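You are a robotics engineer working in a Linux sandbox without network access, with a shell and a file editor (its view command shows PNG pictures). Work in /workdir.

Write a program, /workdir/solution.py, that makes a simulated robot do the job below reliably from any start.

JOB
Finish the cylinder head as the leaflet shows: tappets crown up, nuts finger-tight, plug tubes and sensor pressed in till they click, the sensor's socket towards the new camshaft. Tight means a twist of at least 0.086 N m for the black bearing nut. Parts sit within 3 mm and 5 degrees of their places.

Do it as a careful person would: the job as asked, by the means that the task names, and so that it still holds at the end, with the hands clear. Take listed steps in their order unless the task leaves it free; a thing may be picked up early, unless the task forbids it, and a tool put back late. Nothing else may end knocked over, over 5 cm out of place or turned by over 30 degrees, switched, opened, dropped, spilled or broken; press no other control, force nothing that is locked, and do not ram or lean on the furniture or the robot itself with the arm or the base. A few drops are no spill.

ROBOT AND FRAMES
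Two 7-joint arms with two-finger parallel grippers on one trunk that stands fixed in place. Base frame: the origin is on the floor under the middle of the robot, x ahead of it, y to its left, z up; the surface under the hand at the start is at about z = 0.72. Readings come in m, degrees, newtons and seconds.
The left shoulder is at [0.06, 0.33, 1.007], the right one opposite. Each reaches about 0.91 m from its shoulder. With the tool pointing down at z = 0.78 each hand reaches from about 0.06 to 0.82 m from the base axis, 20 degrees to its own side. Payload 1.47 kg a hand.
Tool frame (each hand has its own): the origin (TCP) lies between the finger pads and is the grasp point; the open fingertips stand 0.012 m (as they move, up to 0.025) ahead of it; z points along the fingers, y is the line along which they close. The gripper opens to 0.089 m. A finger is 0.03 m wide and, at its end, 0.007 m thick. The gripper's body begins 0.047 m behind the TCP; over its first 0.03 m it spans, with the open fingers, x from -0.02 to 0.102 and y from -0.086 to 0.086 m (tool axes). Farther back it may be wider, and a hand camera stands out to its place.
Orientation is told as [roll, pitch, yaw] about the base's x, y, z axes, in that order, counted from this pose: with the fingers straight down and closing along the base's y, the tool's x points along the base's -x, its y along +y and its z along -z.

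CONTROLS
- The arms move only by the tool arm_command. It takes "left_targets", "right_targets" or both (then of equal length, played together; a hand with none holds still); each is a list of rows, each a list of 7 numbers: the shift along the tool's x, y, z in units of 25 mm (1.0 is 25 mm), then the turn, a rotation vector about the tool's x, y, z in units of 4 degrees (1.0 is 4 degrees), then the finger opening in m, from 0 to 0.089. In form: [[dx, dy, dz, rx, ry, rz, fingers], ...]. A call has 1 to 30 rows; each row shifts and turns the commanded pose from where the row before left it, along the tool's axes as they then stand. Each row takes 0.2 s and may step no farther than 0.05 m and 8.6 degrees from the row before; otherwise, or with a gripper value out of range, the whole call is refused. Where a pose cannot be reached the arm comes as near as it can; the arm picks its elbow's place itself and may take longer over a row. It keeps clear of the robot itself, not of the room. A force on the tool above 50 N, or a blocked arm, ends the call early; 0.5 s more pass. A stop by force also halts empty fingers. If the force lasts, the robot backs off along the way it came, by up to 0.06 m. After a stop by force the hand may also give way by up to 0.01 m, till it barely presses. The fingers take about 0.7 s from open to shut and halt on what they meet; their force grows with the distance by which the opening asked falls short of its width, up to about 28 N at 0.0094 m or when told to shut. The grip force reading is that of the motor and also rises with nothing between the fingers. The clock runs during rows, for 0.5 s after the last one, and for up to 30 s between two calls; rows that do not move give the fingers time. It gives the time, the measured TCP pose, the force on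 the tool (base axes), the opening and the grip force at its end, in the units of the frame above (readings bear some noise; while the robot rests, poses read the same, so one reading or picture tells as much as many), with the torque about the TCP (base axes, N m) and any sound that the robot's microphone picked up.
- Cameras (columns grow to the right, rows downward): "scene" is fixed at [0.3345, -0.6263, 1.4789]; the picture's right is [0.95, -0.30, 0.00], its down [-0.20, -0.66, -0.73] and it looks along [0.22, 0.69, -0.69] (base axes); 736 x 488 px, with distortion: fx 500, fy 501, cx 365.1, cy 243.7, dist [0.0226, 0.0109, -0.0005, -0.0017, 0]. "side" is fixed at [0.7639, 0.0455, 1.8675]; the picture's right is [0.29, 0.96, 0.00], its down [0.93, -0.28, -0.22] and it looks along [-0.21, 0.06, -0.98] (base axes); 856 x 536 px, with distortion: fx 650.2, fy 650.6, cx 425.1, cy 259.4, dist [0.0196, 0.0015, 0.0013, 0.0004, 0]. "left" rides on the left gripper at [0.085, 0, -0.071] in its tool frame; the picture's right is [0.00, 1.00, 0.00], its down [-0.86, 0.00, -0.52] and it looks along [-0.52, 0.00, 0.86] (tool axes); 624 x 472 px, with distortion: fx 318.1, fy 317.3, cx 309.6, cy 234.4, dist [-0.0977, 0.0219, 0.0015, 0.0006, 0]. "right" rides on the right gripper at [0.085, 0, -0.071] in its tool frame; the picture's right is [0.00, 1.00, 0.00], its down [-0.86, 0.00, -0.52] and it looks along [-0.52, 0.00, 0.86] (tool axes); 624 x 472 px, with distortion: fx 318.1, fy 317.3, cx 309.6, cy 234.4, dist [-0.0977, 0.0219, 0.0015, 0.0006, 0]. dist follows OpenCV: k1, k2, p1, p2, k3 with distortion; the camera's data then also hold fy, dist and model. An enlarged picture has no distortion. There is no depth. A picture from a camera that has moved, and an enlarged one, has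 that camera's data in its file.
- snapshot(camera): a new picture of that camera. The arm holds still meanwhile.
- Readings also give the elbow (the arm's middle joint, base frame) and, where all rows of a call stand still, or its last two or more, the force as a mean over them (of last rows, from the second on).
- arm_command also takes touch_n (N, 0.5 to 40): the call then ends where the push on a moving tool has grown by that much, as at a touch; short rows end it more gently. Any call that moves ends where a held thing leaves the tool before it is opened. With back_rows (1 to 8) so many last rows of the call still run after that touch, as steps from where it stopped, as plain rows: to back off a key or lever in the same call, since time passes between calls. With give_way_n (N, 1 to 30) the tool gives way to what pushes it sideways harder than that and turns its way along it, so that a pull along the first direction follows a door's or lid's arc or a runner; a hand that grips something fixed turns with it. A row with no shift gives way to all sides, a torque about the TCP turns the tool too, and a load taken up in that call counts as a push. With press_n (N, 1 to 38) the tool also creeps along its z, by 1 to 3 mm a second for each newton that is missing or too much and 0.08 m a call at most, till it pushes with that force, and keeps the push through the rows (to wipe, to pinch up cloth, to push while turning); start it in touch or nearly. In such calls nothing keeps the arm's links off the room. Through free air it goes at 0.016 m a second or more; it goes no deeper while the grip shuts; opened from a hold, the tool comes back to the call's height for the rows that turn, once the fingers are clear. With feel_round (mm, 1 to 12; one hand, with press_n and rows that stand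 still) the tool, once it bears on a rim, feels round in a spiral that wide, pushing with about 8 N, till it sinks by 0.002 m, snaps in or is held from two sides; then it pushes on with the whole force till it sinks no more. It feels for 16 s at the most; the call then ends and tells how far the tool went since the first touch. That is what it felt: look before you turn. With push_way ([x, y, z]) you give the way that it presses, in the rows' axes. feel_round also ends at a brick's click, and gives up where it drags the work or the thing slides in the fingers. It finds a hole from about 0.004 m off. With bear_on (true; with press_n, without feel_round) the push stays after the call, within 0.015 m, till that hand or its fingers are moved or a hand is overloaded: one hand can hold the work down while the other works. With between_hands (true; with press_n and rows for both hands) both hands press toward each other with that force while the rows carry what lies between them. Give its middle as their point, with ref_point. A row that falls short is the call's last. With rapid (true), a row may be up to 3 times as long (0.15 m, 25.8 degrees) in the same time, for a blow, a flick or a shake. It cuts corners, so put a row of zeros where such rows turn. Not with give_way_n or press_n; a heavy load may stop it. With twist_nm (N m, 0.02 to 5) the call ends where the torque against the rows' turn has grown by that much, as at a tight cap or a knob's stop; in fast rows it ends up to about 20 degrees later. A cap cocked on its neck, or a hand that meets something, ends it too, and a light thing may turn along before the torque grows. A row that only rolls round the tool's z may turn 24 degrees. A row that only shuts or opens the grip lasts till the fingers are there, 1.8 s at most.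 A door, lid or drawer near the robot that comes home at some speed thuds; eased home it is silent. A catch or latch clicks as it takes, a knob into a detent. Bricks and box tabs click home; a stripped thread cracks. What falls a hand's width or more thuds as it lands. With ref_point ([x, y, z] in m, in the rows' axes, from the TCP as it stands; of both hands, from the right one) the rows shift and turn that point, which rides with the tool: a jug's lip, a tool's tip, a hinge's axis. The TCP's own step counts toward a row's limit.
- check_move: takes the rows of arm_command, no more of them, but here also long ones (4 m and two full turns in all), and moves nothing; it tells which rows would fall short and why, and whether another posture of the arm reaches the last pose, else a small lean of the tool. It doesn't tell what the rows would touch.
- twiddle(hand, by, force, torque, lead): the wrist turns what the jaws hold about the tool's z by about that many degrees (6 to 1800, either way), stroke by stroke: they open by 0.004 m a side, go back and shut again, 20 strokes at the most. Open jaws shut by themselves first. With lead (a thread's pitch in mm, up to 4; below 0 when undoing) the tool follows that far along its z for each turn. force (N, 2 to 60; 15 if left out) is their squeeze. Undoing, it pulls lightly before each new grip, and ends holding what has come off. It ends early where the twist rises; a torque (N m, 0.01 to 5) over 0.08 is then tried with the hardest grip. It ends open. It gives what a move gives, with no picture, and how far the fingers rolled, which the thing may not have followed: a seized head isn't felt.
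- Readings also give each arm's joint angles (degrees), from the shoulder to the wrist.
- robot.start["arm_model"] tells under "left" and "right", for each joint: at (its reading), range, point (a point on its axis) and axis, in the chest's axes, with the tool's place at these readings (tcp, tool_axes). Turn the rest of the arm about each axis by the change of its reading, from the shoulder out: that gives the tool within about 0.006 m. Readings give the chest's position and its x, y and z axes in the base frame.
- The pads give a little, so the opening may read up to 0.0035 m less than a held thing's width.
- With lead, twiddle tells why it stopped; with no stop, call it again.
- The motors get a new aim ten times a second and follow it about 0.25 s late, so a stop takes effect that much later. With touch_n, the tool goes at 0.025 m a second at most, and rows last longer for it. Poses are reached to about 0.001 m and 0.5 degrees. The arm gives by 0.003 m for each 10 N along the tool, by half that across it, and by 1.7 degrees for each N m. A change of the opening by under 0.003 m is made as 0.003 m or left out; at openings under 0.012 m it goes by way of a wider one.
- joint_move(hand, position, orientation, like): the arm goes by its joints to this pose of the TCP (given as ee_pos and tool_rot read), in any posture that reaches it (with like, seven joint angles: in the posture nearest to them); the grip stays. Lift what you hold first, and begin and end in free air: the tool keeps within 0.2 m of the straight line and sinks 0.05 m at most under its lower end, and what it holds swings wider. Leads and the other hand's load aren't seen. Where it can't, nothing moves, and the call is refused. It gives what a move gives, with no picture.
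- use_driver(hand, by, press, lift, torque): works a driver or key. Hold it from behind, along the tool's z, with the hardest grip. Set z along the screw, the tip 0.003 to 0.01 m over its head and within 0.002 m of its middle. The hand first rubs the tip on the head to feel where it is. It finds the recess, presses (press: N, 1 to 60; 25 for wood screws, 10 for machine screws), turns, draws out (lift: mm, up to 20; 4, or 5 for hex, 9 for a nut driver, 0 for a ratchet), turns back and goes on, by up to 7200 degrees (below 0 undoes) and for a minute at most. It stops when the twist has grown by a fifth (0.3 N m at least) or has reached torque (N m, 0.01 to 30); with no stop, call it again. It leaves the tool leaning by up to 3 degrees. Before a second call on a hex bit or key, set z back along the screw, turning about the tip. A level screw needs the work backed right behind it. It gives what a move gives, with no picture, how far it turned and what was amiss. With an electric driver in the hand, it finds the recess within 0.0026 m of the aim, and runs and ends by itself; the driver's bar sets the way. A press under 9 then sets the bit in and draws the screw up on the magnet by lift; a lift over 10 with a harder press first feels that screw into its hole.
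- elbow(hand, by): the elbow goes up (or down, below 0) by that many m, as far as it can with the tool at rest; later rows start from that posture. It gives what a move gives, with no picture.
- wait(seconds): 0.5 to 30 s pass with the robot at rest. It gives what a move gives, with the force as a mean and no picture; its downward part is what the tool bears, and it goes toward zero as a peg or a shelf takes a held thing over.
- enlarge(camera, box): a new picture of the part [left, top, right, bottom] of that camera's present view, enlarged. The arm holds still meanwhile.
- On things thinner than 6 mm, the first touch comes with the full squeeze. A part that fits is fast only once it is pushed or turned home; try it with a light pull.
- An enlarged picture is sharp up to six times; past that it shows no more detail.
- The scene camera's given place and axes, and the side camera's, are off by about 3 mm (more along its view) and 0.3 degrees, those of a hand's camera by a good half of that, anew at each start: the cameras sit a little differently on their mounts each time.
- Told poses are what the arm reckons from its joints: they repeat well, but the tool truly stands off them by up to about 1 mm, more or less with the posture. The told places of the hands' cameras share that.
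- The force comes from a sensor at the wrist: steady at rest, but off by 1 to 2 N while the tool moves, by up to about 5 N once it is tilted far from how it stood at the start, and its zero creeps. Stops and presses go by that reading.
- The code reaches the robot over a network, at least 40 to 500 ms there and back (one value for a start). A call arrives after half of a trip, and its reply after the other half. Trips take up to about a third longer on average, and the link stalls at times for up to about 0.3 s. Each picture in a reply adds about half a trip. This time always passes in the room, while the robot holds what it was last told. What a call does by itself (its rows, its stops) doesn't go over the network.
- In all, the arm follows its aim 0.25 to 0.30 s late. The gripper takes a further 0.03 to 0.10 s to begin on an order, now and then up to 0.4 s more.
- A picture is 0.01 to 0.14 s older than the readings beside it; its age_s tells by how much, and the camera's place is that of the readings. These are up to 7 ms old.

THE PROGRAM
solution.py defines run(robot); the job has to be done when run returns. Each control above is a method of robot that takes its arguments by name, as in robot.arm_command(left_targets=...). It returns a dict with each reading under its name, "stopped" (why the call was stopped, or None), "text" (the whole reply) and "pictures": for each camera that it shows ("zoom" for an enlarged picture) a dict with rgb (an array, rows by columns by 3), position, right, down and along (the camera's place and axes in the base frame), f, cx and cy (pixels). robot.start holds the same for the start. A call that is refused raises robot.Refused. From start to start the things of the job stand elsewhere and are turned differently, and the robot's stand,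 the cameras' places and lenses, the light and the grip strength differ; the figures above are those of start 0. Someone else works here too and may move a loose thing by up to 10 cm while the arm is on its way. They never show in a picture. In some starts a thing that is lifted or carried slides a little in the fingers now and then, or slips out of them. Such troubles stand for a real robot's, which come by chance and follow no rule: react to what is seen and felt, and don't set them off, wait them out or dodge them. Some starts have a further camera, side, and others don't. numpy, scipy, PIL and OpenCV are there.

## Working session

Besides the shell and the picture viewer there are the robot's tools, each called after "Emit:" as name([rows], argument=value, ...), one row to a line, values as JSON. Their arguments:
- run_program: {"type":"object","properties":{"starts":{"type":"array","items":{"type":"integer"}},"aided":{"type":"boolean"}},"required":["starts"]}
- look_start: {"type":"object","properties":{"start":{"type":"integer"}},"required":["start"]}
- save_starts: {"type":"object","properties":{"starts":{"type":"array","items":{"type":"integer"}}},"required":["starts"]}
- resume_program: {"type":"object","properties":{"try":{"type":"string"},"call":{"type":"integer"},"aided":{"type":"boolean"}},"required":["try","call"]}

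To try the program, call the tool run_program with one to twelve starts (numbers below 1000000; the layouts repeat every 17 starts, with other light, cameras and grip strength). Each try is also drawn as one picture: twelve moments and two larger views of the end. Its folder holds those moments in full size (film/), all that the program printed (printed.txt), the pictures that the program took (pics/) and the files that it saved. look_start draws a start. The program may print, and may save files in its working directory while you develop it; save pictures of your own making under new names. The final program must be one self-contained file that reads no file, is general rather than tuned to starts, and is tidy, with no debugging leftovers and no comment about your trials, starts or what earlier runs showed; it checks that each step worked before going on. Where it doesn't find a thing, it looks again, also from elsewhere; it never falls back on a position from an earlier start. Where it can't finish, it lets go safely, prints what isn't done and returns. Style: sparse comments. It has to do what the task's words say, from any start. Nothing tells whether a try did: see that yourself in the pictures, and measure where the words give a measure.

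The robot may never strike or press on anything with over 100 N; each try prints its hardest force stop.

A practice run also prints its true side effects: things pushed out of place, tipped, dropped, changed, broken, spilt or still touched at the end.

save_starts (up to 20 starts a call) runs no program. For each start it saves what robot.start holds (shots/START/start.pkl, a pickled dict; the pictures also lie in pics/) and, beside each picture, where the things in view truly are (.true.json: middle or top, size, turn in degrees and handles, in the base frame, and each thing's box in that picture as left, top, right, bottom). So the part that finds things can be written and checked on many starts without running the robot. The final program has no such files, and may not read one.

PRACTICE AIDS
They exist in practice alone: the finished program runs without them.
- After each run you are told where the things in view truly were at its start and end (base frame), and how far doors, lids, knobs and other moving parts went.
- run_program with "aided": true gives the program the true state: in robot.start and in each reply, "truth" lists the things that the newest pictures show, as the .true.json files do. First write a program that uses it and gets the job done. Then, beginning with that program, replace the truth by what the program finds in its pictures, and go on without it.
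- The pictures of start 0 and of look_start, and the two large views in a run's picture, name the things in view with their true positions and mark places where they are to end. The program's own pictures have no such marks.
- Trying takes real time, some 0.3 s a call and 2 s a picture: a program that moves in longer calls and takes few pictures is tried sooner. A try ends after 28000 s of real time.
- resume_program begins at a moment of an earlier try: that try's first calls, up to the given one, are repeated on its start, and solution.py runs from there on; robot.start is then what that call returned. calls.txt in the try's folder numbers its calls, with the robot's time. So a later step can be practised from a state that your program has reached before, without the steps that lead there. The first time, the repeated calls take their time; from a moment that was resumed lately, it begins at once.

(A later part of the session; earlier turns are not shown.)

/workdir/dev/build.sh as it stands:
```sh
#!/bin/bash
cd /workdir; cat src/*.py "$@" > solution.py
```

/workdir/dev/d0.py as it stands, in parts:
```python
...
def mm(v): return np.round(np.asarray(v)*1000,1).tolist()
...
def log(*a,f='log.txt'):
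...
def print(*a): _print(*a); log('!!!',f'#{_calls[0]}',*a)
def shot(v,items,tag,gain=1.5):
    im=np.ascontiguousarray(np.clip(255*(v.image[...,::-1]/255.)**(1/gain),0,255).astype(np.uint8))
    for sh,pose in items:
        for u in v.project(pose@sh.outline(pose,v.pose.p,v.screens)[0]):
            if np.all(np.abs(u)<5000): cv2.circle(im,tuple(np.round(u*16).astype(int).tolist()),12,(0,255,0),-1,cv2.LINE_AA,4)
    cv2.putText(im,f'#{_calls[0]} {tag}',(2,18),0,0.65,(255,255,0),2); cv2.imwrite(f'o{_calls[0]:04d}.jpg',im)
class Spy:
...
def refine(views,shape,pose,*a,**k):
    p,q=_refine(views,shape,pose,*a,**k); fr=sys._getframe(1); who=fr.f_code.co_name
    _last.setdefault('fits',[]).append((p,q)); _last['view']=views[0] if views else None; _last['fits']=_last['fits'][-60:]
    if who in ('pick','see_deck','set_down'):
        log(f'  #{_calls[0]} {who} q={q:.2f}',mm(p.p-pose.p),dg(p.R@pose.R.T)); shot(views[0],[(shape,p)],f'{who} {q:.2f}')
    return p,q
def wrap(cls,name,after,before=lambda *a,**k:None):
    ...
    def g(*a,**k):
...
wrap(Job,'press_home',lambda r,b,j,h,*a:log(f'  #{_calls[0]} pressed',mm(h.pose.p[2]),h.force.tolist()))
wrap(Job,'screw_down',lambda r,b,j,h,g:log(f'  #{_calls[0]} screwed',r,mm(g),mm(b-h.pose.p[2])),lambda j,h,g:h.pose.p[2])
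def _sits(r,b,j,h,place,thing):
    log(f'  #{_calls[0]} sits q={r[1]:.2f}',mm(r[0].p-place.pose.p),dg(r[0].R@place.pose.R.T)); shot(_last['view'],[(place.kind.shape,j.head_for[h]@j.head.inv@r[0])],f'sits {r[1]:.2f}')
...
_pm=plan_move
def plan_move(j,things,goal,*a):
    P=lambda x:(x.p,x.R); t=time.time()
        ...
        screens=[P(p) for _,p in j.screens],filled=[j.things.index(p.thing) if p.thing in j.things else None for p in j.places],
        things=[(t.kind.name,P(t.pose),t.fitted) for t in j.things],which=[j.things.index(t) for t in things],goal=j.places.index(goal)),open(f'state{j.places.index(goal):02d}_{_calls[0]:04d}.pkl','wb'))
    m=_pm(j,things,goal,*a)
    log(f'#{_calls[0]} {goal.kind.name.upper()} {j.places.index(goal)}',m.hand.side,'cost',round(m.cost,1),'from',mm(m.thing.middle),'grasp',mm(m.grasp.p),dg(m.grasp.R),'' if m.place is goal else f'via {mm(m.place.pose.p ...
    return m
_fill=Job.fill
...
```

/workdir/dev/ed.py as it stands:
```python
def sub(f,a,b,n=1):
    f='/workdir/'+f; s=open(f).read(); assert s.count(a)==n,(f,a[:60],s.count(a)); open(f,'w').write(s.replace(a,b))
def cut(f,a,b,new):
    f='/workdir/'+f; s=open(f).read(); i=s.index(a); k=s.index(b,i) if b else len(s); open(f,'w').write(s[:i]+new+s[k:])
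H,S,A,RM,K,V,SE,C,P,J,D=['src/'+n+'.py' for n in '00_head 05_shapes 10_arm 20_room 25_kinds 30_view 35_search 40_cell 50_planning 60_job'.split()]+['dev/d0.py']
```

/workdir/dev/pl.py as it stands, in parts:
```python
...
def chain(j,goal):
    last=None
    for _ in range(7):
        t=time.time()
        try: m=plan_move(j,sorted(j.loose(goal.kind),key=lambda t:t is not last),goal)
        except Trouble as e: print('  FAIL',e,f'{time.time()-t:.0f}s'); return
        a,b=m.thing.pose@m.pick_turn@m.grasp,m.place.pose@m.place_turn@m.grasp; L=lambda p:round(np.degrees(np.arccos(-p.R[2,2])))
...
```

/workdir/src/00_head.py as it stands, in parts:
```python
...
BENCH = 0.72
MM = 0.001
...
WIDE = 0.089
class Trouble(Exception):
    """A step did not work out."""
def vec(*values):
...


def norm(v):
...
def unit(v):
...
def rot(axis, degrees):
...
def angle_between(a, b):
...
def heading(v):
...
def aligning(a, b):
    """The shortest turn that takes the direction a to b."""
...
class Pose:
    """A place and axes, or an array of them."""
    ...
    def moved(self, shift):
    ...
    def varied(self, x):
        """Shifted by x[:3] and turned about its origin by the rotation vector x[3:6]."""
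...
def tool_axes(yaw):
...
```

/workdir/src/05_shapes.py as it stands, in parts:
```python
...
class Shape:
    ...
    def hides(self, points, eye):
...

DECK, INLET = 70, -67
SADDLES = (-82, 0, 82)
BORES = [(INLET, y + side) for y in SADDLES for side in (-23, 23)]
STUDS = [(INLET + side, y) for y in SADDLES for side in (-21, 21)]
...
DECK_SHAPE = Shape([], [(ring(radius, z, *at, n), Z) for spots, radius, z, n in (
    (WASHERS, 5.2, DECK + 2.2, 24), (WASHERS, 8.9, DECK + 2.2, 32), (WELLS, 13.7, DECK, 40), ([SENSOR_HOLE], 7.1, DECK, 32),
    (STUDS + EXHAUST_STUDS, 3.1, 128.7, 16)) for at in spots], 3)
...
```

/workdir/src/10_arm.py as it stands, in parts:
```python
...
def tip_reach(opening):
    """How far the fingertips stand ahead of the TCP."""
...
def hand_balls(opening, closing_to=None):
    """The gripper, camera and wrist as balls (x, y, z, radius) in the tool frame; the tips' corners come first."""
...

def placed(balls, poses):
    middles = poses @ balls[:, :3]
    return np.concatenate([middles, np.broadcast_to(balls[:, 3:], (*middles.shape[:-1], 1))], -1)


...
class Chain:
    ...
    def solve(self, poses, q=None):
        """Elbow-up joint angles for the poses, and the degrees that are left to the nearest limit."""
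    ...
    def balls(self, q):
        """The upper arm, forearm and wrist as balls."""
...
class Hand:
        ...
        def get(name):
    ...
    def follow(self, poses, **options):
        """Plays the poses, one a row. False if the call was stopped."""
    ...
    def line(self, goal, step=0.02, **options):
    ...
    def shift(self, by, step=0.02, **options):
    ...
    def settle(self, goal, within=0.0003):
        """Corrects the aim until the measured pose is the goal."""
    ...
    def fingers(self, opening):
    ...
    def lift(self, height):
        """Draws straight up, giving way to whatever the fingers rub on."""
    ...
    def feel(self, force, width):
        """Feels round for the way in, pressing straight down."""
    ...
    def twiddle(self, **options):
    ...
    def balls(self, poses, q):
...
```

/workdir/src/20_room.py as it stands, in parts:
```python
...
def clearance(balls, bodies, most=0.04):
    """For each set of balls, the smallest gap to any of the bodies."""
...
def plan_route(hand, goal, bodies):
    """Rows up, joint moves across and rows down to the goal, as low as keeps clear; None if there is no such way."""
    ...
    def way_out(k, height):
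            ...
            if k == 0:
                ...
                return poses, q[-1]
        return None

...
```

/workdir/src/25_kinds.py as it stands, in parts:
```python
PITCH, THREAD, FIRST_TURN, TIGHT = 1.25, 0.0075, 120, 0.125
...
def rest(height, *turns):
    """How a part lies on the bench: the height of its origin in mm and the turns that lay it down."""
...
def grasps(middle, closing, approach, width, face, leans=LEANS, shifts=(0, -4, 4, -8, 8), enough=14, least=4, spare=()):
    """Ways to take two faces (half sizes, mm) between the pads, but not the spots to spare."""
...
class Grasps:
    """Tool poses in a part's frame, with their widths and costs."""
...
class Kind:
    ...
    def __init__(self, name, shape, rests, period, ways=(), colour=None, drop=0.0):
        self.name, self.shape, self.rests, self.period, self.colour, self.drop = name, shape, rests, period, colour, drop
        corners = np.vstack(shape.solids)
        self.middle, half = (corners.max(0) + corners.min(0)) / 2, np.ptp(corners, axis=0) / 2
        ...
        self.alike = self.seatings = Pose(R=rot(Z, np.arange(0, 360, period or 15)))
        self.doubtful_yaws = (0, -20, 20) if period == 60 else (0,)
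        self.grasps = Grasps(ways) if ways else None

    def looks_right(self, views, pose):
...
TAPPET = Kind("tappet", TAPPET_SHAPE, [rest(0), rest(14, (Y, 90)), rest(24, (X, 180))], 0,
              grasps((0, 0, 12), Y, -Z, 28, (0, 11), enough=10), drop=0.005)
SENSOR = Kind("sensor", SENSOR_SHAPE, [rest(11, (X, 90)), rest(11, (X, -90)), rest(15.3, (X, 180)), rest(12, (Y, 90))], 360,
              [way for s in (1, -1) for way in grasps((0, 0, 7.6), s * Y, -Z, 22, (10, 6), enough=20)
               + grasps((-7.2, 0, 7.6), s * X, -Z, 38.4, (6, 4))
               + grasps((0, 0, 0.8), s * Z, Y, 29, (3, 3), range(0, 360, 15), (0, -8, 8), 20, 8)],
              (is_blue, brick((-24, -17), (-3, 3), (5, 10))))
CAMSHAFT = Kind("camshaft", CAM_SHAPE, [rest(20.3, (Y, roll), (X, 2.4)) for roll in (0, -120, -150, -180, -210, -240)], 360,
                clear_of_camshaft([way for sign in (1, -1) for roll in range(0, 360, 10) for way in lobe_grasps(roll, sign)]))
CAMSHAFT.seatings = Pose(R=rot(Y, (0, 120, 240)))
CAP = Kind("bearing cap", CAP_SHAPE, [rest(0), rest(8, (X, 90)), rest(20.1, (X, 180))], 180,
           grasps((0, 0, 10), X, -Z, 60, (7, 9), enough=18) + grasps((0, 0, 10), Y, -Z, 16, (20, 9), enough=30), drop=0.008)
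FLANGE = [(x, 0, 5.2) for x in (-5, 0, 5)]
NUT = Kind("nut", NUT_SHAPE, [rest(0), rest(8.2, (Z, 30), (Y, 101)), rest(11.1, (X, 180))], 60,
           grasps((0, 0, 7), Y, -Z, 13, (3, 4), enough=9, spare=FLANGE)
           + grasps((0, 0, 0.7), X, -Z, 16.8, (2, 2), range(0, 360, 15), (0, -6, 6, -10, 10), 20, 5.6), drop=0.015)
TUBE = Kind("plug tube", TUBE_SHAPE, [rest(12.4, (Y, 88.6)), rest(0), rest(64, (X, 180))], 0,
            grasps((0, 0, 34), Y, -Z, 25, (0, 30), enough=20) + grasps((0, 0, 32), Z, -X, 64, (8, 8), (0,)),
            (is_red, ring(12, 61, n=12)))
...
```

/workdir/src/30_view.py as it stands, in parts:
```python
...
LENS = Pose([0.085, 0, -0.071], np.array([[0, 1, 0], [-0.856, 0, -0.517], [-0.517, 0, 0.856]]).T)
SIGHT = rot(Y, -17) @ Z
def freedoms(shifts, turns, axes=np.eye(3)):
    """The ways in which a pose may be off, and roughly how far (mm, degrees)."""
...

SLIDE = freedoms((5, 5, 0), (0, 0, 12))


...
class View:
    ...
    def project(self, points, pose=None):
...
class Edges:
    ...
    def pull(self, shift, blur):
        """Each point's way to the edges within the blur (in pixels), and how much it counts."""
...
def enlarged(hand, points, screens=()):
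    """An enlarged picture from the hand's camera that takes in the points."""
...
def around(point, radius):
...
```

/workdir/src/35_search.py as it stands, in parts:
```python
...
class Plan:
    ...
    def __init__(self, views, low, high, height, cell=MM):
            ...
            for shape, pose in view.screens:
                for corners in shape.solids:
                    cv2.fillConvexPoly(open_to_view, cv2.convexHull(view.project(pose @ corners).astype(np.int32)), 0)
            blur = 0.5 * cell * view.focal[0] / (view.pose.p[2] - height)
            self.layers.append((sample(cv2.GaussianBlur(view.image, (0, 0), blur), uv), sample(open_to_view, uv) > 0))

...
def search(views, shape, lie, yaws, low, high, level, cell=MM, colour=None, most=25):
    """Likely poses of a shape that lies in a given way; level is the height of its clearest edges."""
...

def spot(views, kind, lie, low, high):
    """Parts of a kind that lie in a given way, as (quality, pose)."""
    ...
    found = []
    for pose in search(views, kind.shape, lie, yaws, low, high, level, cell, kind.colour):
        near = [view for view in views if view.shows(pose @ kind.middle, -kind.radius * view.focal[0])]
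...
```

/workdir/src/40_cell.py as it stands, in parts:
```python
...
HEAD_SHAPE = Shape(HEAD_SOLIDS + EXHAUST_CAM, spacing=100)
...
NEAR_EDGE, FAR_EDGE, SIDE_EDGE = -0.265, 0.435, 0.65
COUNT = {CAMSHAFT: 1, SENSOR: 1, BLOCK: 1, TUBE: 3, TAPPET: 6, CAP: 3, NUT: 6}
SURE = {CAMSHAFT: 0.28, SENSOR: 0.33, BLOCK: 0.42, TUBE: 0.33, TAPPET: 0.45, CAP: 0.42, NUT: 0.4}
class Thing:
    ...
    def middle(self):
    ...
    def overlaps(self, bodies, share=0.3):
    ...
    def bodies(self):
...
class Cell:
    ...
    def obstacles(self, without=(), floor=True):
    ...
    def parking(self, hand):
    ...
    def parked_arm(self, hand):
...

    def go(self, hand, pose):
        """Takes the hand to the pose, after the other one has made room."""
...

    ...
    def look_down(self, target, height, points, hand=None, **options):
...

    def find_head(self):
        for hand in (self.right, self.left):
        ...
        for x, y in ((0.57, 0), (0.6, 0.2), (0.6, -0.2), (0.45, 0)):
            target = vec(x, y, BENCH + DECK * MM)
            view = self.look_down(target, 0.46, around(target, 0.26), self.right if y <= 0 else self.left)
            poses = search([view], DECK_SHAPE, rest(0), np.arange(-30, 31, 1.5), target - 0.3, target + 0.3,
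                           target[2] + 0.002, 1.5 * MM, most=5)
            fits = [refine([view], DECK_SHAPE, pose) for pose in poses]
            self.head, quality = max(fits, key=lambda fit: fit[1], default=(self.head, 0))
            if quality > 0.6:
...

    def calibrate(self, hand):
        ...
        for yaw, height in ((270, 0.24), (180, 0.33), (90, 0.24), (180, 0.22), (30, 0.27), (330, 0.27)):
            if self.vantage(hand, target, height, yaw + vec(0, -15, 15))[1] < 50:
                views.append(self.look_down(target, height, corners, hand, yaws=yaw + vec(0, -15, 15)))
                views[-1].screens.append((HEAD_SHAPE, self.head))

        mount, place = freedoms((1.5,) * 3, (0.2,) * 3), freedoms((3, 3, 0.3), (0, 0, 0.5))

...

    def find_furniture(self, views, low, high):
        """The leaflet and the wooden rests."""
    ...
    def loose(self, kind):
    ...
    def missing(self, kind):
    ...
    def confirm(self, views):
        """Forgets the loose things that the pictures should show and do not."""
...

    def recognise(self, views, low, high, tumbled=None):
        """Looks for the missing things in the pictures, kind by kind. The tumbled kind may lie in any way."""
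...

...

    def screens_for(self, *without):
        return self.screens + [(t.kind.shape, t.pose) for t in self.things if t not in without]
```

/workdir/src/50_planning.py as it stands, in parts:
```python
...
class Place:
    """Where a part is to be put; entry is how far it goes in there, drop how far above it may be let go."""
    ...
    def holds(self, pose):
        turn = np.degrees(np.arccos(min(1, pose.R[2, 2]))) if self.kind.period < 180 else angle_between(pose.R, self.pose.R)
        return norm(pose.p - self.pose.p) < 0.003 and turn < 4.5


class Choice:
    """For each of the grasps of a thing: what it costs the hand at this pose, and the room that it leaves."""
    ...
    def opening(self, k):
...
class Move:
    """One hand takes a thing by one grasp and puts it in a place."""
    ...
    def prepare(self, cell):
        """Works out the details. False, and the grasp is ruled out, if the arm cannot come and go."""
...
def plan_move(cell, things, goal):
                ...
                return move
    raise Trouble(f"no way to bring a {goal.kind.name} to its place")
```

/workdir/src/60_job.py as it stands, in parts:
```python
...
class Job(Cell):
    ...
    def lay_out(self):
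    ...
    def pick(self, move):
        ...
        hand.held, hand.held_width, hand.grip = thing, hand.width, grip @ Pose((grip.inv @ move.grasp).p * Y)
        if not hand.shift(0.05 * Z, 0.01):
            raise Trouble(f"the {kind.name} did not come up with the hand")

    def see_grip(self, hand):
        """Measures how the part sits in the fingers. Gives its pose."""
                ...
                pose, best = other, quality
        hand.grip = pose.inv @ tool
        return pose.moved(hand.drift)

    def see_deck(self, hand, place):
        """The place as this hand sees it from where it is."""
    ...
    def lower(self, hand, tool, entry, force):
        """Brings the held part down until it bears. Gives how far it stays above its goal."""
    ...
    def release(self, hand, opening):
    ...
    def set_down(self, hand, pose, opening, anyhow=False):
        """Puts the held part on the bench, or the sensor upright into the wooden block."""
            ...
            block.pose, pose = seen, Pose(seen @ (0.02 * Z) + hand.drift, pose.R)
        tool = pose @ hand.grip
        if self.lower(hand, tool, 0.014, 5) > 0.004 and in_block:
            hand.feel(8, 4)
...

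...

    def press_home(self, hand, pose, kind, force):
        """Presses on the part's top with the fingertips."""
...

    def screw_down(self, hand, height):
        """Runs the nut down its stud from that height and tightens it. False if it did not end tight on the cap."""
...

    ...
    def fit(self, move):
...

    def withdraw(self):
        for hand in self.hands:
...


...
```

```bash
cd /workdir/dev; python3 - <<'E'
from ed import *
# kinds
sub(K,"""        self.name, self.shape, self.rests, self.period, self.colour, self.drop = name, shape, rests, period, colour, drop
""","""        self.name, self.shape, self.period, self.colour, self.drop = name, shape, period, colour, drop
        self.rests = self.lies = rests
""")
sub(K,"""        self.doubtful_yaws = (0, -20, 20) if period == 60 else (0,)
""","""        self.doubts = Pose(R=rot(Z, (0, -20, 20) if period == 60 else (0,)))
""")
sub(K,"""CAMSHAFT.seatings = Pose(R=rot(Y, (0, 120, 240)))
""","""CAMSHAFT.seatings = Pose(R=rot(Y, (0, 120, 240)))
CAMSHAFT.lies, SENSOR.lies = [rest(30), *CAMSHAFT.rests], [*SENSOR.rests, rest(20)]
""")
sub(S,"""DECK, INLET = 70, -67
""","""DECK, INLET = 70, -67
DECK_LEVEL = BENCH + DECK * MM
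""")
sub(SE,"""                for corners in shape.solids:
                    cv2.fillConvexPoly(open_to_view, cv2.convexHull(view.project(pose @ corners).astype(np.int32)), 0)
""","""                for corners in shape.solids:
                    if height < DECK_LEVEL or (pose @ corners)[:, 2].max() > DECK_LEVEL:
                        cv2.fillConvexPoly(open_to_view, cv2.convexHull(view.project(pose @ corners).astype(np.int32)), 0)
""")
sub(SE,"""def spot(views, kind, lie, low, high):""","""def spot(views, kind, lie, low, high, most=25):""")
sub(SE,"""level, cell, kind.colour):""","""level, cell, kind.colour, most):""")
sub(V,"""SLIDE = freedoms((5, 5, 0), (0, 0, 12))
""","""SLIDE, TUMBLE = freedoms((5, 5, 0), (0, 0, 12)), freedoms((5, 5, 5), (12, 12, 12))
""")
cut(C,"    def go(self, hand, pose):","    def find_head(self):",'''    def travel(self, hand, goal):
        if norm(hand.aim.p - goal.p) < 0.0005 and angle_between(hand.aim.R, goal.R) < 0.2:
            return True
        other = self.other(hand)
        route = plan_route(hand, goal, self.obstacles([hand.held]) + other.bodies(other.pose, other.q))
        if route:
            rise, legs, fall = route
            done = hand.follow(rise) and all(map(hand.cross, legs)) and hand.follow(fall)
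            if not done or norm(hand.pose.p - goal.p) > 0.01:
                raise Trouble(f"the {hand.side} arm was stopped on its way ({hand.stopped})")
        return bool(route)

    def go(self, hand, pose):
        """Takes the hand to the pose, after the other one has made room."""
        other = self.other(hand)
        if not self.travel(other, self.parking(other)):
            raise Trouble(f"no clear way for the {other.side} arm")
        if not (self.travel(hand, pose) or self.travel(hand, self.parking(hand)) and self.travel(hand, pose)):
            raise Trouble(f"no clear way for the {hand.side} arm")

    def vantage(self, hand, target, offset, yaws=ALL_YAWS):
        """The tool pose for a look at the target from as near the offset as the arm can, and its cost."""
        pulls, turns = [a.ravel() for a in np.meshgrid(np.arange(0, 0.4, 0.02), yaws)]
        eyes = target + offset + pulls[:, None] * unit((hand.chain.shoulder - target) * [1, 1, 0])
        R = aligning(tool_axes(turns) @ SIGHT, unit(target - eyes)) @ tool_axes(turns)
        poses = Pose(eyes - R @ LENS.p, R)
        q, slack = hand.chain.solve(poses)
        room = clearance(hand.balls(poses, q), self.obstacles([hand.held]) + self.parked_arm(self.other(hand)))
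        hidden = HEAD_SHAPE.hides(self.head.inv @ eyes, self.head.inv @ (target + 0.001 * Z)) if self.screens else 0
        costs = 20 * pulls + 0.1 * np.abs(q[:, 6] - hand.q[6]) + 5 * hidden + 100 * ((slack < 4) | (room < 0.03))
        return poses[costs.argmin()], costs.min()

    def nearest_hands(self, target):
        return sorted(self.hands, key=lambda hand: norm(hand.chain.shoulder - target) + 0.1 * norm(hand.pose.p - target))

    def look(self, target, offset, points, hands=None, yaws=ALL_YAWS):
        """A list with one picture of the points, or with none if no camera gets there."""
        for hand, turns in itertools.product(hands or self.nearest_hands(target), (yaws, ALL_YAWS)):
            pose, cost = self.vantage(hand, target, offset, turns)
            if cost < 50:
                try:
                    self.go(hand, pose)
                    return [enlarged(hand, points, self.screens)]
                except Trouble as trouble:
                    print(f"Looking from elsewhere: {trouble}.")
        return []

''')
sub(C,"""            target = vec(x, y, BENCH + DECK * MM)
            view = self.look_down(target, 0.46, around(target, 0.26), self.right if y <= 0 else self.left)
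            poses = search([view], DECK_SHAPE, rest(0), np.arange(-30, 31, 1.5), target - 0.3, target + 0.3,
                           target[2] + 0.002, 1.5 * MM, most=5)
            fits = [refine([view], DECK_SHAPE, pose) for pose in poses]
""","""            target = vec(x, y, DECK_LEVEL)
            views = self.look(target, 0.46 * Z, around(target, 0.26), self.hands[::1 if y > 0 else -1])
            poses = search(views, DECK_SHAPE, rest(0), np.arange(-30, 31, 1.5), target - 0.3, target + 0.3,
                           DECK_LEVEL + 0.002, 1.5 * MM, most=5)
            fits = [refine(views, DECK_SHAPE, pose) for pose in poses]
""")
sub(C,"""            if self.vantage(hand, target, height, yaw + vec(0, -15, 15))[1] < 50:
                views.append(self.look_down(target, height, corners, hand, yaws=yaw + vec(0, -15, 15)))
                views[-1].screens.append((HEAD_SHAPE, self.head))

""","""            if self.vantage(hand, target, height * Z, yaw + vec(0, -15, 15))[1] < 50:
                views += self.look(target, height * Z, corners, [hand], yaw + vec(0, -15, 15))
        for view in views:
            view.screens.append((HEAD_SHAPE, self.head))
""")
sub(C,"""COUNT = {""","""ALL_YAWS = np.arange(0, 360, 20)
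COUNT = {""")
cut(C,"    def recognise(self","    def screens_for(",'''    def is_free(self, thing):
        """Whether a loose part can be there at all."""
        at = self.head.inv @ thing.middle
        taken = [b for other in self.things if other is not thing for b in other.bodies()]
        taken += self.fixed * (thing.kind is not CAMSHAFT)
        return at[0] > NEAR_EDGE - 0.005 and abs(at[1]) < SIDE_EDGE and at[2] > 0.002 and not thing.overlaps(taken)

    def close_views(self, thing):
        """Pictures of a part from above and from two sides."""
        at, far = thing.middle, 0.21 + 0.9 * thing.kind.radius
        corners, hands = around(at, thing.kind.radius + 0.015), self.nearest_hands(at)
        views = self.look(at, far * Z, corners, hands)
        offsets = rot(Z, heading(thing.pose.R[:, 2]) + np.arange(0, 360, 30)) @ rot(Y, 40) @ (far * Z)
        costs = np.array([self.vantage(hands[0], at, offset)[1] for offset in offsets])
        costs += 1.5 * np.abs(np.sin(np.radians(np.arange(0, 360, 30))))
        for _ in range(2):
            best = offsets[costs.argmin()]
            views += self.look(at, best, corners, hands)
            costs += 20 * np.maximum(0, 0.3 + unit(offsets[:, :2]) @ unit(best[:2]))
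        for view in views:
            view.screens = view.screens[:1] + self.screens_for(thing)
        return views

    def examine(self, thing):
        """Makes out how a part lies. False if it is not there."""
        kind, views, at = thing.kind, self.close_views(thing), thing.middle
        size, starts = kind.radius + 0.015, [thing.pose]
        for lie in kind.lies:
            lie = lie.moved(DECK * MM * Z * (at[2] > DECK_LEVEL))
            starts += [pose for _, pose in spot(views[:1], kind, lie, at - size, at + size, 2)]
        fits = [refine(views, kind.shape, pose, free, 0.004) + (free is TUMBLE,)
                for start in starts for pose in start @ kind.doubts for free in (SLIDE, TUMBLE)]
        if kind is CAMSHAFT:
            best = max(fits, key=lambda fit: fit[1])[0]
            fits += [refine(views, kind.shape, best @ Pose(R=rot(Y, roll)), TUMBLE, 0.004) + (True,) for roll in range(0, 360, 20)]
        fits = [(quality - 0.04 * tilted, pose) for pose, quality, tilted in fits if kind.looks_right(views, pose)]
        quality, thing.pose = max(fits, key=lambda fit: fit[0], default=(0, thing.pose))
        return quality > SURE[kind]

    def recognise(self, views, low, high, closely=True):
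        """Looks for the missing things in the pictures, kind by kind: as they usually lie, or closely and in every way."""
        self.confirm(views)
        for view in views:
            view.screens += [(thing.kind.shape, thing.pose) for thing in self.things]
        for kind in filter(self.missing, COUNT):
            lies = kind.lies[:None if closely else 1 + (kind in (SENSOR, CAMSHAFT))]
            fits = [fit for lie in lies for fit in spot(views, kind, lie, low, high)]
            deck = np.maximum(low, self.head.p - [0.13, 0.16, 0]), np.minimum(high, self.head.p + [0.11, 0.16, 0])
            if closely and np.all((deck[1] - deck[0])[:2] > 2 * kind.radius):
                fits += [fit for lie in kind.rests for fit in spot(views, kind, lie.moved(DECK * MM * Z), *deck, 12)]
            larger = [b for other in self.things for b in other.bodies()] + self.fixed * (kind is NUT and not closely)
            fits = [(quality - 0.17 * Thing(kind, pose).overlaps(larger, 1.1), Thing(kind, pose)) for quality, pose in fits]
            doubted = []
            for quality, thing in sorted(fits, key=lambda fit: -fit[0]):
                if self.missing(kind) and quality > SURE[kind] * (0.85 if closely else 1) and self.is_free(thing) \\
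                        and len(doubted) < 3 and all(norm(thing.middle - at) > 0.01 for at in doubted):
                    at = thing.middle
                    if not closely and kind is not CAMSHAFT or self.examine(thing) and self.is_free(thing):
                        self.things.append(thing)
                        for view in views:
                            view.screens.append((kind.shape, thing.pose))
                    else:
                        doubted.append(at)

    def survey(self, offset=0.0):
        """Looks over the whole bench."""
        views, first = [], not self.things
        for x, y in ((-0.12, 0.37), (0.17, 0.37), (0.17, 0), (0.17, -0.37), (-0.12, -0.37), (-0.12, 0)):
            target = self.head @ vec(x - offset, y + offset, 0.01)
            corners = target + np.array([(a, b, 0) for a in (-0.16, 0.16) for b in (-0.21, 0.21)])
            views += self.look(target, 0.49 * Z, corners, yaws=vec(180, 170, 190, 0, 10, 350))
        low, high = self.head.p + [NEAR_EDGE - 0.015, -0.6, 0], self.head.p + [0.36, 0.6, 0]
        if first:
            self.find_furniture(views, low, high)
        self.recognise(views, low, high, closely=not first)

    def take_stock(self):
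        for offset in (0.0, 0.06, -0.05):
            if any(map(self.missing, COUNT)):
                self.survey(offset)

    def rescan(self, point, radius):
        """Looks afresh round a point."""
        target = vec(*point[:2], BENCH + 0.01)
        if np.all(np.abs(self.head.inv @ target)[:2] < [0.115, 0.15]):
            target[2] = DECK_LEVEL + 0.01
        views = self.look(target, min(0.2 + radius, 0.45) * Z, around(target, radius))
        self.recognise(views, target - radius, target + radius)

    def find_again(self, thing):
        """Looks for a thing round its last known place, then farther and farther away."""
        self.things = [other for other in self.things if other is not thing]
        for radius in (0.05, 0.14):
            if self.missing(thing.kind):
                self.rescan(thing.middle, radius + thing.kind.radius)
        if self.missing(thing.kind):
            self.survey()

''')
sub(P,"""        turn = np.degrees(np.arccos(min(1, pose.R[2, 2]))) if self.kind.period < 180 else angle_between(pose.R, self.pose.R)
        return norm(pose.p - self.pose.p) < 0.003 and turn < 4.5
""","""        axes = [1] if self.kind is CAMSHAFT else [2] if self.kind.period < 180 else [0, 2]
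        return norm(pose.p - self.pose.p) < 0.003 and norm((pose.R - self.pose.R).T[axes]).max() < np.radians(4.5)
""")
E
grep -n "doubtful_yaws\|look_down" ../src/*.py
```

```text
../src/60_job.py:23:        fits = [refine([view], kind.shape, thing.pose @ Pose(R=rot(Z, yaw)), free) for yaw in kind.doubtful_yaws]
../src/60_job.py:187:                for up in np.arange(0, 0.015, 0.0035) for yaw in kind.doubtful_yaws]
```

```bash
cd /workdir/dev; python3 - <<'E'
from ed import *
sub(J,"""        fits = [refine([view], kind.shape, thing.pose @ Pose(R=rot(Z, yaw)), free) for yaw in kind.doubtful_yaws]
        pose, quality = max(fits, key=lambda fit: fit[1])
""","""        pose, quality = max((refine([view], kind.shape, pose, free) for pose in thing.pose @ kind.doubts), key=lambda fit: fit[1])
""")
sub(J,"""        if not hand.shift(0.05 * Z, 0.01):
            raise Trouble(f"the {kind.name} did not come up with the hand")
""","""        if not hand.shift((0.004 if move.drags else 0.05) * Z, 0.01):
            raise Trouble(f"the {kind.name} did not come up with the hand")

    def drag(self, move):
        hand = move.hand
        hand.shift((move.place.pose.p - move.thing.pose.p) * [1, 1, 0], 0.005, touch_n=15)
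        hand.shift(-0.004 * Z)
        self.release(hand, move.place_opening)
        hand.lift(0.06)
        self.find_again(move.thing)
""")
sub(J,"""        hand.grip = pose.inv @ tool
""","""        if kind is NUT:  # too small for one picture to tell its distance
            sight = unit(guess @ kind.middle - view.pose.p)
            pose = pose.moved(sight * (sight @ (guess @ kind.middle - pose @ kind.middle)))
        hand.grip = pose.inv @ tool
""")
cut(J,"        tool = pose @ hand.grip\n        if self.lower(","    def press_home(",'''        balls = placed(hand_balls(opening, hand.width), pose @ hand.grip)
        drop = max(0, BENCH + 0.0015 - (balls[:, 2] - balls[:, 3]).min())
        tool = (pose @ hand.grip).moved(drop * Z)
        if drop:
            hand.line(tool, 0.005, touch_n=5)
        elif self.lower(hand, tool, 0.014, 5) > 0.005 and in_block:
            hand.feel(8, 4)
        if hand.pose.p[2] - tool.p[2] > 0.005 and not anyhow:
            hand.shift(0.04 * Z, 0.01)
            raise Trouble(f"the {thing.kind.name} cannot be set down there")
        self.release(hand, opening)
        hand.lift(0.06)
        if drop and not anyhow:
            self.find_again(thing)

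    def start_thread(self, hand, goal):
        """Turns the held nut on to its stud. Whether it then withstands a light pull."""
        axis, begin = Pose(goal.p), hand.aim
        hand.follow([axis @ Pose(R=rot(Z, -turn)) @ axis.inv @ begin for turn in np.linspace(0, FIRST_TURN, 16)],
                    press_n=4, push_way=(-begin.R[2]).tolist())
        low = hand.pose.p[2]
        hand.shift(0.008 * Z, 0.001, touch_n=10)
        return hand.pose.p[2] - low < 0.003

    def insert(self, move):
        """Brings the held part into its place, as far as it goes with a light push. Gives the place as seen."""
        hand, place, kind, turn = move.hand, move.place, move.place.kind, move.place_turn
        allowed = {NUT: 0.0087, SENSOR: 0.0085, TUBE: 0.008}.get(kind, 0.002)
        for attempt in range(4):
            self.go(hand, (place.pose @ turn @ hand.grip).moved(place.hover * Z))
            before = hand.pose @ hand.grip.inv
            now = self.see_grip(hand)
            slid = norm(now.p - before.p) > 0.0015 or angle_between(now.R, before.R) > 3
            if slid:
                present = Grasps([(hand.grip.p, hand.grip.R, move.width, 0)])
                choice = Choice(self, hand, hand.held, place.pose, present, fitting=True)
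                if not np.isfinite(choice.costs[0]):
                    raise Trouble(f"the {kind.name} has slid too far in the fingers")
                turn, move.place_opening = choice.turns[0], choice.opening(0)
                self.go(hand, (place.pose @ turn @ hand.grip).moved(place.hover * Z))
            goal = self.see_deck(hand, place)
            tool = goal @ turn @ hand.grip
            gap = self.lower(hand, tool, place.entry + 0.003 * slid, 12)
            for width in (1.5, 4):
                if allowed - 0.003 * (kind is NUT and attempt > 0) < gap < place.entry + 0.005:
                    hand.feel(10, width)
                    gap = hand.pose.p[2] - tool.p[2]
            if self.start_thread(hand, goal) if kind is NUT and 0.003 < gap < 0.012 else gap < allowed and kind is not NUT:
                place.pose = place.pose @ turn
                return goal @ turn
            hand.lift(max(0.025, place.hover - gap))
        raise Trouble(f"the {kind.name} does not go into its place")

''')
cut(J,"    def screw_down(","    def withdraw(",'''    def screw_down(self, hand, goal, height):
        """Runs the nut down its stud from that height and tightens it. False if it did not end tight on the cap."""
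        lowest = goal.p[2] + tip_reach(0.013) + 0.0025
        tool = Pose([*goal.p[:2], lowest + height + 0.001], tool_axes(heading(hand.pose.R[:, 1]) - 90))
        hand.fingers(0.026)
        if hand.aim.p[2] > tool.p[2] + 0.02:
            hand.line(tool.moved(0.02 * Z), 0.01)
            hand.settle(tool.moved(0.02 * Z))
        hand.line(tool, 0.003, touch_n=6)
        hand.settle(tool, 0.0004)
        tight = 0
        for _ in range(7):
            hand.twiddle(by=1080, force=15, torque=TIGHT, lead=float(np.clip((hand.pose.p[2] - lowest) / MM / 3, 0.05, PITCH)))
            tight = tight + 1 if "twist" in str(hand.stopped) else 0
            if tight and hand.pose.p[2] - lowest > 0.004:
                tight = 0
                hand.twiddle(by=-360, force=25, lead=-PITCH)
            elif tight == 2 or hand.stopped and not tight:
                break
        return tight == 2

    def sits(self, hand, place, views):
        """Where the part at this place is seen to be, and how clearly."""
        kind, goal = place.kind, self.head_for[hand] @ self.head.inv @ place.pose
        free = freedoms((0.5, 2 if kind is CAMSHAFT else 0.5, 2), (1.5, 1.5, 12 if kind is NUT else 2))
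        fits = [refine(views, kind.shape, pose.moved(up * Z), free, 0.002, whole=False)
                for up in np.arange(0, 0.015, 0.0035) for pose in goal @ kind.doubts]
        pose, quality = max(fits, key=lambda fit: fit[1] - 15 * abs(fit[0].p[2] - goal.p[2])
                            - 0.02 * np.degrees(np.arccos(min(1, fit[0].R[:, 2] @ goal.R[:, 2]))))
        return self.head @ self.head_for[hand].inv @ pose, quality

    def check(self, hand, place, thing):
        """Looks at a part that was just put in, and again from all sides if it seems wrong. Whether it was seen."""
        hand.lift(max(0.04, BENCH + 0.17 - hand.aim.p[2]))
        hand.fingers(0.07)
        view = enlarged(hand, around(place.pose @ thing.kind.middle, thing.kind.radius + 0.012), self.screens_for(thing))
        thing.pose, quality = self.sits(hand, place, [view])
        if quality < 0.3 or not place.holds(thing.pose):
            station = hand.aim
            thing.pose, quality = self.sits(hand, place, self.close_views(thing, [hand]))
            self.go(hand, station)
        return quality > 0.3

    def fit(self, move):
        hand, place, thing, kind = move.hand, move.place, move.thing, move.place.kind
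        clicks, snaps = hand.clicks, kind in (SENSOR, TUBE)
        goal = self.insert(move)
        if snaps:
            hand.shift(-0.014 * Z, 0.0012, touch_n=15)
        self.release(hand, move.place_opening)
        for attempt in range(3):
            height, fast = max(0, thing.pose.p[2] - goal.p[2]), True
            if kind is NUT:
                fast = self.screw_down(hand, goal, height if attempt else THREAD - PITCH * MM * FIRST_TURN / 360)
            elif snaps:
                self.press_home(hand, goal.moved(height * Z), kind, 27 + 5 * attempt)
                fast = hand.clicks > clicks or attempt == 2
            elif attempt:
                self.press_home(hand, goal.moved(height * Z), kind, 10)
            if not self.check(hand, place, thing):
                raise Trouble(f"the {kind.name} is not seen at its place")
            if fast and place.holds(thing.pose):
                thing.pose, thing.fitted, place.thing = place.pose, True, thing
                return
        if kind is NUT:
            thing.fitted = True
            raise Trouble("a nut does not come tight")

    def recover(self, move):
        """Puts back what the hand still holds, and looks how things stand."""
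        hand, thing = move.hand, move.thing
        if hand.held:
            try:
                self.set_down(hand, thing.pose, move.pick_opening, anyhow=True)
            except Trouble:
                if hand.held:
                    raise
        self.find_again(thing)
        if move.place not in self.places and self.doubt > 1:
            self.rescan(move.place.pose.p, 0.13)

    def next_move(self, place, last):
        for offset in (0.0, 0.05, -0.05):
            if not self.loose(place.kind):
                self.survey(offset)
        for _ in range(3):
            things = sorted(self.loose(place.kind), key=lambda thing: thing is not last)
            if not things:
                raise Trouble(f"a {place.kind.name} was not found")
            on_head = [thing for thing in things if thing.middle[2] > DECK_LEVEL - 0.005]
            if move := on_head and plan_move(self, on_head, place) or plan_move(self, things, place):
                return move
            self.find_again(things[0])
        raise Trouble(f"there is no way to bring a {place.kind.name} to its place")

    def fill(self, place):
        last, self.doubt = None, 0
        for _ in range(20):
            move = self.next_move(place, last)
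            try:
                self.pick(move)
                if move.place is place:
                    self.fit(move)
                elif move.drags:
                    self.drag(move)
                else:
                    self.set_down(move.hand, move.place.pose @ move.place_turn, move.place_opening)
            except Trouble as trouble:
                if move.thing.fitted:
                    raise
                print(f"Trying again: {trouble}.")
                self.doubt += 1
                self.recover(move)
            if place.thing:
                return
            last = move.thing if move.thing in self.things else self.things[-1]
        raise Trouble(f"a {place.kind.name} could not be fitted")

''')
sub(P,'''    raise Trouble(f"no way to bring a {goal.kind.name} to its place")''','''    return None''')
sub(C,'''    def close_views(self, thing):''','''    def close_views(self, thing, hands=None):''')
sub(C,'''around(at, thing.kind.radius + 0.015), self.nearest_hands(at)''','''around(at, thing.kind.radius + 0.015), hands or self.nearest_hands(at)''')
sub(A,'''def placed(balls, poses):
    middles = poses @ balls[:, :3]''','''def placed(balls, poses):
    middles = poses @ balls[:, :3]''')
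# dev wrappers
sub(D,"wrap(Job,'screw_down',lambda r,b,j,h,g:log(f'  #{_calls[0]} screwed',r,mm(g),mm(b-h.pose.p[2])),lambda j,h,g:h.pose.p[2])",
"""wrap(Job,'screw_down',lambda r,b,j,h,g,z:log(f'  #{_calls[0]} screwed',r,mm(z),'tips',mm(h.pose.p[2]-g.p[2]-tip_reach(.013))))
wrap(Job,'start_thread',lambda r,b,j,h,g:log(f'  #{_calls[0]} thread',r,mm(h.pose.p[2]-b),h.force.tolist()),lambda j,h,g:h.pose.p[2])
_cv=Job.close_views
def close_views(j,*a):
    _last['close']=_cv(j,*a); return _last['close']
Job.close_views=close_views
def _exam(r,b,j,t):
    vs=_last['close']; k=t.kind; best={}
    for p,q in _last['fits']:
        key=float(round(p.R[2,2]*2)/2); best[key]=max(best.get(key,0),round(q,2))
    log(f'  #{_calls[0]} examine',k.name,r,mm(t.middle),'moved',mm(t.middle-b.p-b.R@k.middle),'z',t.pose.R[:,2].round(2).tolist(),best,len(vs))
    n=_calls[0]
    for i,v in enumerate(vs): _calls[0]=n-len(vs)+1+i; shot(v,[(k.shape,t.pose)],f'exam {r}',pre='e')
    pickle.dump(dict(kind=k.name,start=(b.p,b.R),pose=(t.pose.p,t.pose.R),ok=r,views=[dict(image=v.image.astype(np.float16),told=(v.told.p,v.told.R),pose=(v.pose.p,v.pose.R),focal=v.focal,centre=v.centre,bend=v.bend,size=v.size,screens=[([c*1000 for c in s.solids],p.p,p.R) for s,p in v.screens if s is HEAD_SHAPE or norm(p.p-t.middle)<0.25]) for v in vs]),open(f'exam{n:04d}.pkl','wb'))
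wrap(Job,'examine',_exam,lambda j,t:t.pose)""")
sub(D,"def shot(v,items,tag,gain=1.5):","def shot(v,items,tag,gain=1.5,pre='o'):")
sub(D,"cv2.imwrite(f'o{_calls[0]:04d}.jpg',im)","cv2.imwrite(f'{pre}{_calls[0]:04d}.jpg',im)")
sub(D,"_last['fits']=_last['fits'][-60:]","_last['fits']=_last['fits'][-400:]")
sub(D,"_last.setdefault('fits',[]).append((p,q));","_last.setdefault('fits',[]).extend([(p,q)]*(who!='spot' and sys._getframe(2).f_code.co_name!='spot'));")
sub(D,"    if who in ('pick','see_deck','set_down'):","    if who=='<genexpr>': who=sys._getframe(2).f_code.co_name\n    if who in ('pick','see_deck','set_down'):")
sub(D,"def _sits(r,b,j,h,place,thing):","def _sits(r,b,j,h,place,views):")
sub(D,"    m=_pm(j,things,goal,*a)\n","    m=_pm(j,things,goal,*a)\n    if m is None: log(f'!!! #{_calls[0]} no plan',goal.kind.name,[mm(t.middle) for t in things]); return m\n")
sub(D,"'' if m.place is goal else f'via {mm(m.place.pose.p)}'","'' if m.place is goal else f'via {m.thing.kind.name} {mm(m.place.pose.p)} z{m.place.pose.R[2,2]:.1f} drop{m.place.drop} drag{int(m.drags)}'")
sub('dev/pl.py',"""        try: m=plan_move(j,sorted(j.loose(goal.kind),key=lambda t:t is not last),goal)
        except Trouble as e: print('  FAIL',e,f'{time.time()-t:.0f}s'); return""","""        m=plan_move(j,sorted(j.loose(goal.kind),key=lambda t:t is not last),goal)
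        if m is None: print('  FAIL',f'{time.time()-t:.0f}s'); return""")
E
python3 -c "
from lib import *
print(placed(hand_balls(.02),Pose()).shape, [len(k.grasps.costs) for k in COUNT if k.grasps])"; cd ..; dev/build.sh dev/d0.py; python3 -c "import solution"; ls runs/025_start34/state0*|head -3
```

```text
(130, 4) [4208, 10216, 2702, 2043, 6118, 940]
runs/025_start34/state0050.pkl
runs/025_start34/state0068.pkl
runs/025_start34/state0103.pkl
```

```bash
cd /workdir; cat > dev/e1.py <<'E'

def toss(j,thing,rng,height=0.1,over=None):
    kind=thing.kind
    for _ in range(10):
        c=min((Choice(j,h,thing,thing.pose,kind.grasps) for h in j.hands),key=lambda c:(c.costs+kind.grasps.costs).min())
        if not np.isfinite(c.costs.min()): log('!!! cannot take',kind.name); return
        m=Move(thing,Place(kind,thing.pose),c,c)
        if m.prepare(j): break
    j.pick(m); h=m.hand
    if over is not None: j.go(h,(Pose(over,thing.pose.R)@h.grip))
    else: h.shift((height-0.05)*Z)
    a=rng.uniform(0,6.3); t=np.radians(rng.uniform(10,35))*(0.3 if kind is CAMSHAFT else 1)
    h.line(h.aim.varied(np.r_[0,0,0,t*np.cos(a),t*np.sin(a),0])); j.release(h,WIDE); h.rest(5)
def run(robot):
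    j=Job(Spy(robot)); rng=np.random.default_rng(int(robot.start['right_joint angles'][0]*10)%1000)
    try:
        j.find_head(); j.take_stock(); j.lay_out()
        for kind,n in ((TAPPET,3),(NUT,4),(CAP,3),(SENSOR,2),(TUBE,1),(NUT,-1),(TAPPET,-1),(CAP,-1),(CAMSHAFT,1)):
            for i in range(abs(n)):
                L=sorted(j.loose(kind),key=lambda t:min(norm((t.middle-h.chain.shoulder)[:2]) for h in j.hands)-(t.middle[0]>j.head.p[0]-0.17)*0.2)
                if not L: continue
                t=L[i%len(L)]; log(f'#{_calls[0]} TOSS',kind.name,mm(t.middle),f'T{time.time()-_t0:.0f}')
                try: toss(j,t,rng,0.12 if kind is not CAMSHAFT else 0.06,j.head@vec(rng.uniform(-.06,.02),rng.uniform(-.13,.13),0.16) if n<0 else None)
                except Trouble as e:
                    log('!!!',e)
                    for h in j.hands:
                        if h.held: j.release(h,WIDE)
                j.find_again(t)
    except Exception: log(traceback.format_exc()[-900:])
    log('END',_calls[0],f'T{time.time()-_t0:.0f}')
E
dev/build.sh dev/d0.py dev/e1.py
```

```text
(no output)
```

Emit:
run_program(starts=[34,47])

```text
start 34: the program ran to its end; ended at 3045 s after 1331 calls; force stops 1, the hardest at 68 N; side effects: ch cap1 on the floor; ch cap2 on the floor; picture: runs/026_start34/film.png
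truly, at the start (base frame, m): bucket tappet middle [0.551, 0.371, 0.732], turned -92.0 degrees; bucket tappet middle [0.365, 0.243, 0.732], turned 175.0 degrees; bucket tappet middle [0.746, 0.244, 0.732], turned 95.0 degrees; bucket tappet middle [0.394, 0.46, 0.732], turned 145.0 degrees; bucket tappet middle [0.499, 0.54, 0.732], turned -16.0 degrees; bucket tappet middle [0.627, 0.373, 0.732], turned -67.0 degrees; inlet camshaft middle [0.427, 0.161, 0.75], turned -90.0 degrees; bearing cap middle [0.539, -0.276, 0.73], turned 63.0 degrees; bearing cap middle [0.635, -0.236, 0.73], turned -14.0 degrees; bearing cap middle [0.391, -0.237, 0.73], turned -176.0 degrees; black bearing nut middle [0.394, -0.154, 0.725], turned 113.0 degrees; black bearing nut middle [0.757, 0.013, 0.725], turned -6.0 degrees; plug tube middle [0.74, 0.352, 0.733], turned 116.0 degrees; black bearing nut middle [0.577, -0.104, 0.725], turned 177.0 degrees; black bearing nut middle [0.724, -0.077, 0.725], turned -116.0 degrees; plug tube middle [0.851, 0.461, 0.733], turned -117.0 degrees
truly, at the end (base frame, m): bucket tappet middle [0.551, 0.371, 0.732], turned -92.0 degrees; bucket tappet middle [0.365, 0.243, 0.732], turned 175.0 degrees; bucket tappet middle [0.746, 0.244, 0.732], turned 95.0 degrees; bucket tappet middle [0.567, 0.014, 0.802], turned -63.0 degrees; bucket tappet middle [0.678, 0.459, 0.734], turned 104.0 degrees; bucket tappet middle [0.627, 0.373, 0.732], turned -67.0 degrees; inlet camshaft middle [0.425, 0.163, 0.75], turned -90.0 degrees; bearing cap middle [0.588, -0.351, 0.73], turned -137.0 degrees; bearing cap middle [0.464, -0.252, 0.008], turned -5.0 degrees; bearing cap middle [-0.139, -0.67, 0.01], turned 127.0 degrees; black bearing nut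 middle [0.394, -0.154, 0.725], turned 113.0 degrees; black bearing nut middle [0.757, 0.013, 0.725], turned -6.0 degrees; plug tube middle [0.716, 0.292, 0.733], turned -6.0 degrees; black bearing nut middle [0.572, -0.099, 0.725], turned 177.0 degrees; black bearing nut middle [0.725, -0.08, 0.725], turned -111.0 degrees; plug tube middle [0.853, 0.46, 0.733], turned -35.0 degrees
Looking from elsewhere: no clear way for the left arm.
Looking from elsewhere: no clear way for the left arm.
Looking from elsewhere: no clear way for the left arm.
Looking from elsewhere: no clear way for the left arm.
Looking from elsewhere: no clear way for the left arm.
Looking from elsewhere: no clear way for the left arm.
Looking from elsewhere: no clear way for the left arm.
Looking from elsewhere: no clear way for the left arm.
Looking from elsewhere: the left arm was stopped on its way (stopped in row 8 (left hand): the force on the tool passed its limit at 68 N (the readings are from after the stop); the commanded pose is now the measured one).

start 47: the program ran to its end; ended at 2428 s after 1037 calls; force stops 0; side effects: none; picture: runs/026_start47/film.png
truly, at the start (base frame, m): bucket tappet middle [0.546, 0.366, 0.732], turned -134.0 degrees; bucket tappet middle [0.477, 0.311, 0.732], turned -134.0 degrees; bucket tappet middle [0.631, 0.446, 0.732], turned -34.0 degrees; bucket tappet middle [0.56, 0.439, 0.732], turned -40.0 degrees; bucket tappet middle [0.44, 0.228, 0.732], turned 24.0 degrees; bucket tappet middle [0.397, 0.451, 0.732], turned -113.0 degrees; inlet camshaft middle [0.327, 0.182, 0.749], turned -91.0 degrees; bearing cap middle [0.643, -0.154, 0.73], turned -9.0 degrees; bearing cap middle [0.617, -0.299, 0.73], turned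 -167.0 degrees; bearing cap middle [0.36, -0.317, 0.73], turned -69.0 degrees; black bearing nut middle [0.436, -0.287, 0.725], turned 70.0 degrees; black bearing nut middle [0.392, -0.38, 0.725], turned -139.0 degrees; plug tube middle [0.41, 0.351, 0.733], turned -78.0 degrees; black bearing nut middle [0.426, -0.495, 0.725], turned 23.0 degrees; black bearing nut middle [0.44, -0.331, 0.725], turned 6.0 degrees; plug tube middle [0.723, 0.189, 0.733], turned 4.0 degrees
truly, at the end (base frame, m): bucket tappet middle [0.546, 0.366, 0.732], turned -134.0 degrees; bucket tappet middle [0.477, 0.311, 0.732], turned -134.0 degrees; bucket tappet middle [0.631, 0.446, 0.732], turned -34.0 degrees; bucket tappet middle [0.56, 0.439, 0.732], turned -40.0 degrees; bucket tappet middle [0.565, 0.201, 0.732], turned 52.0 degrees; bucket tappet middle [0.508, 0.267, 0.734], turned -137.0 degrees; inlet camshaft middle [0.319, 0.18, 0.748], turned -86.0 degrees; bearing cap middle [0.527, 0.12, 0.8], turned 58.0 degrees; bearing cap middle [0.649, -0.316, 0.728], turned -21.0 degrees; bearing cap middle [0.368, -0.349, 0.728], turned -146.0 degrees; black bearing nut middle [0.469, -0.284, 0.725], turned 50.0 degrees; black bearing nut middle [0.547, 0.021, 0.798], turned -55.0 degrees; plug tube middle [0.382, 0.388, 0.733], turned 47.0 degrees; black bearing nut middle [0.423, -0.493, 0.725], turned 22.0 degrees; black bearing nut middle [0.44, -0.331, 0.725], turned 6.0 degrees; plug tube middle [0.723, 0.189, 0.733], turned 4.0 degrees
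```

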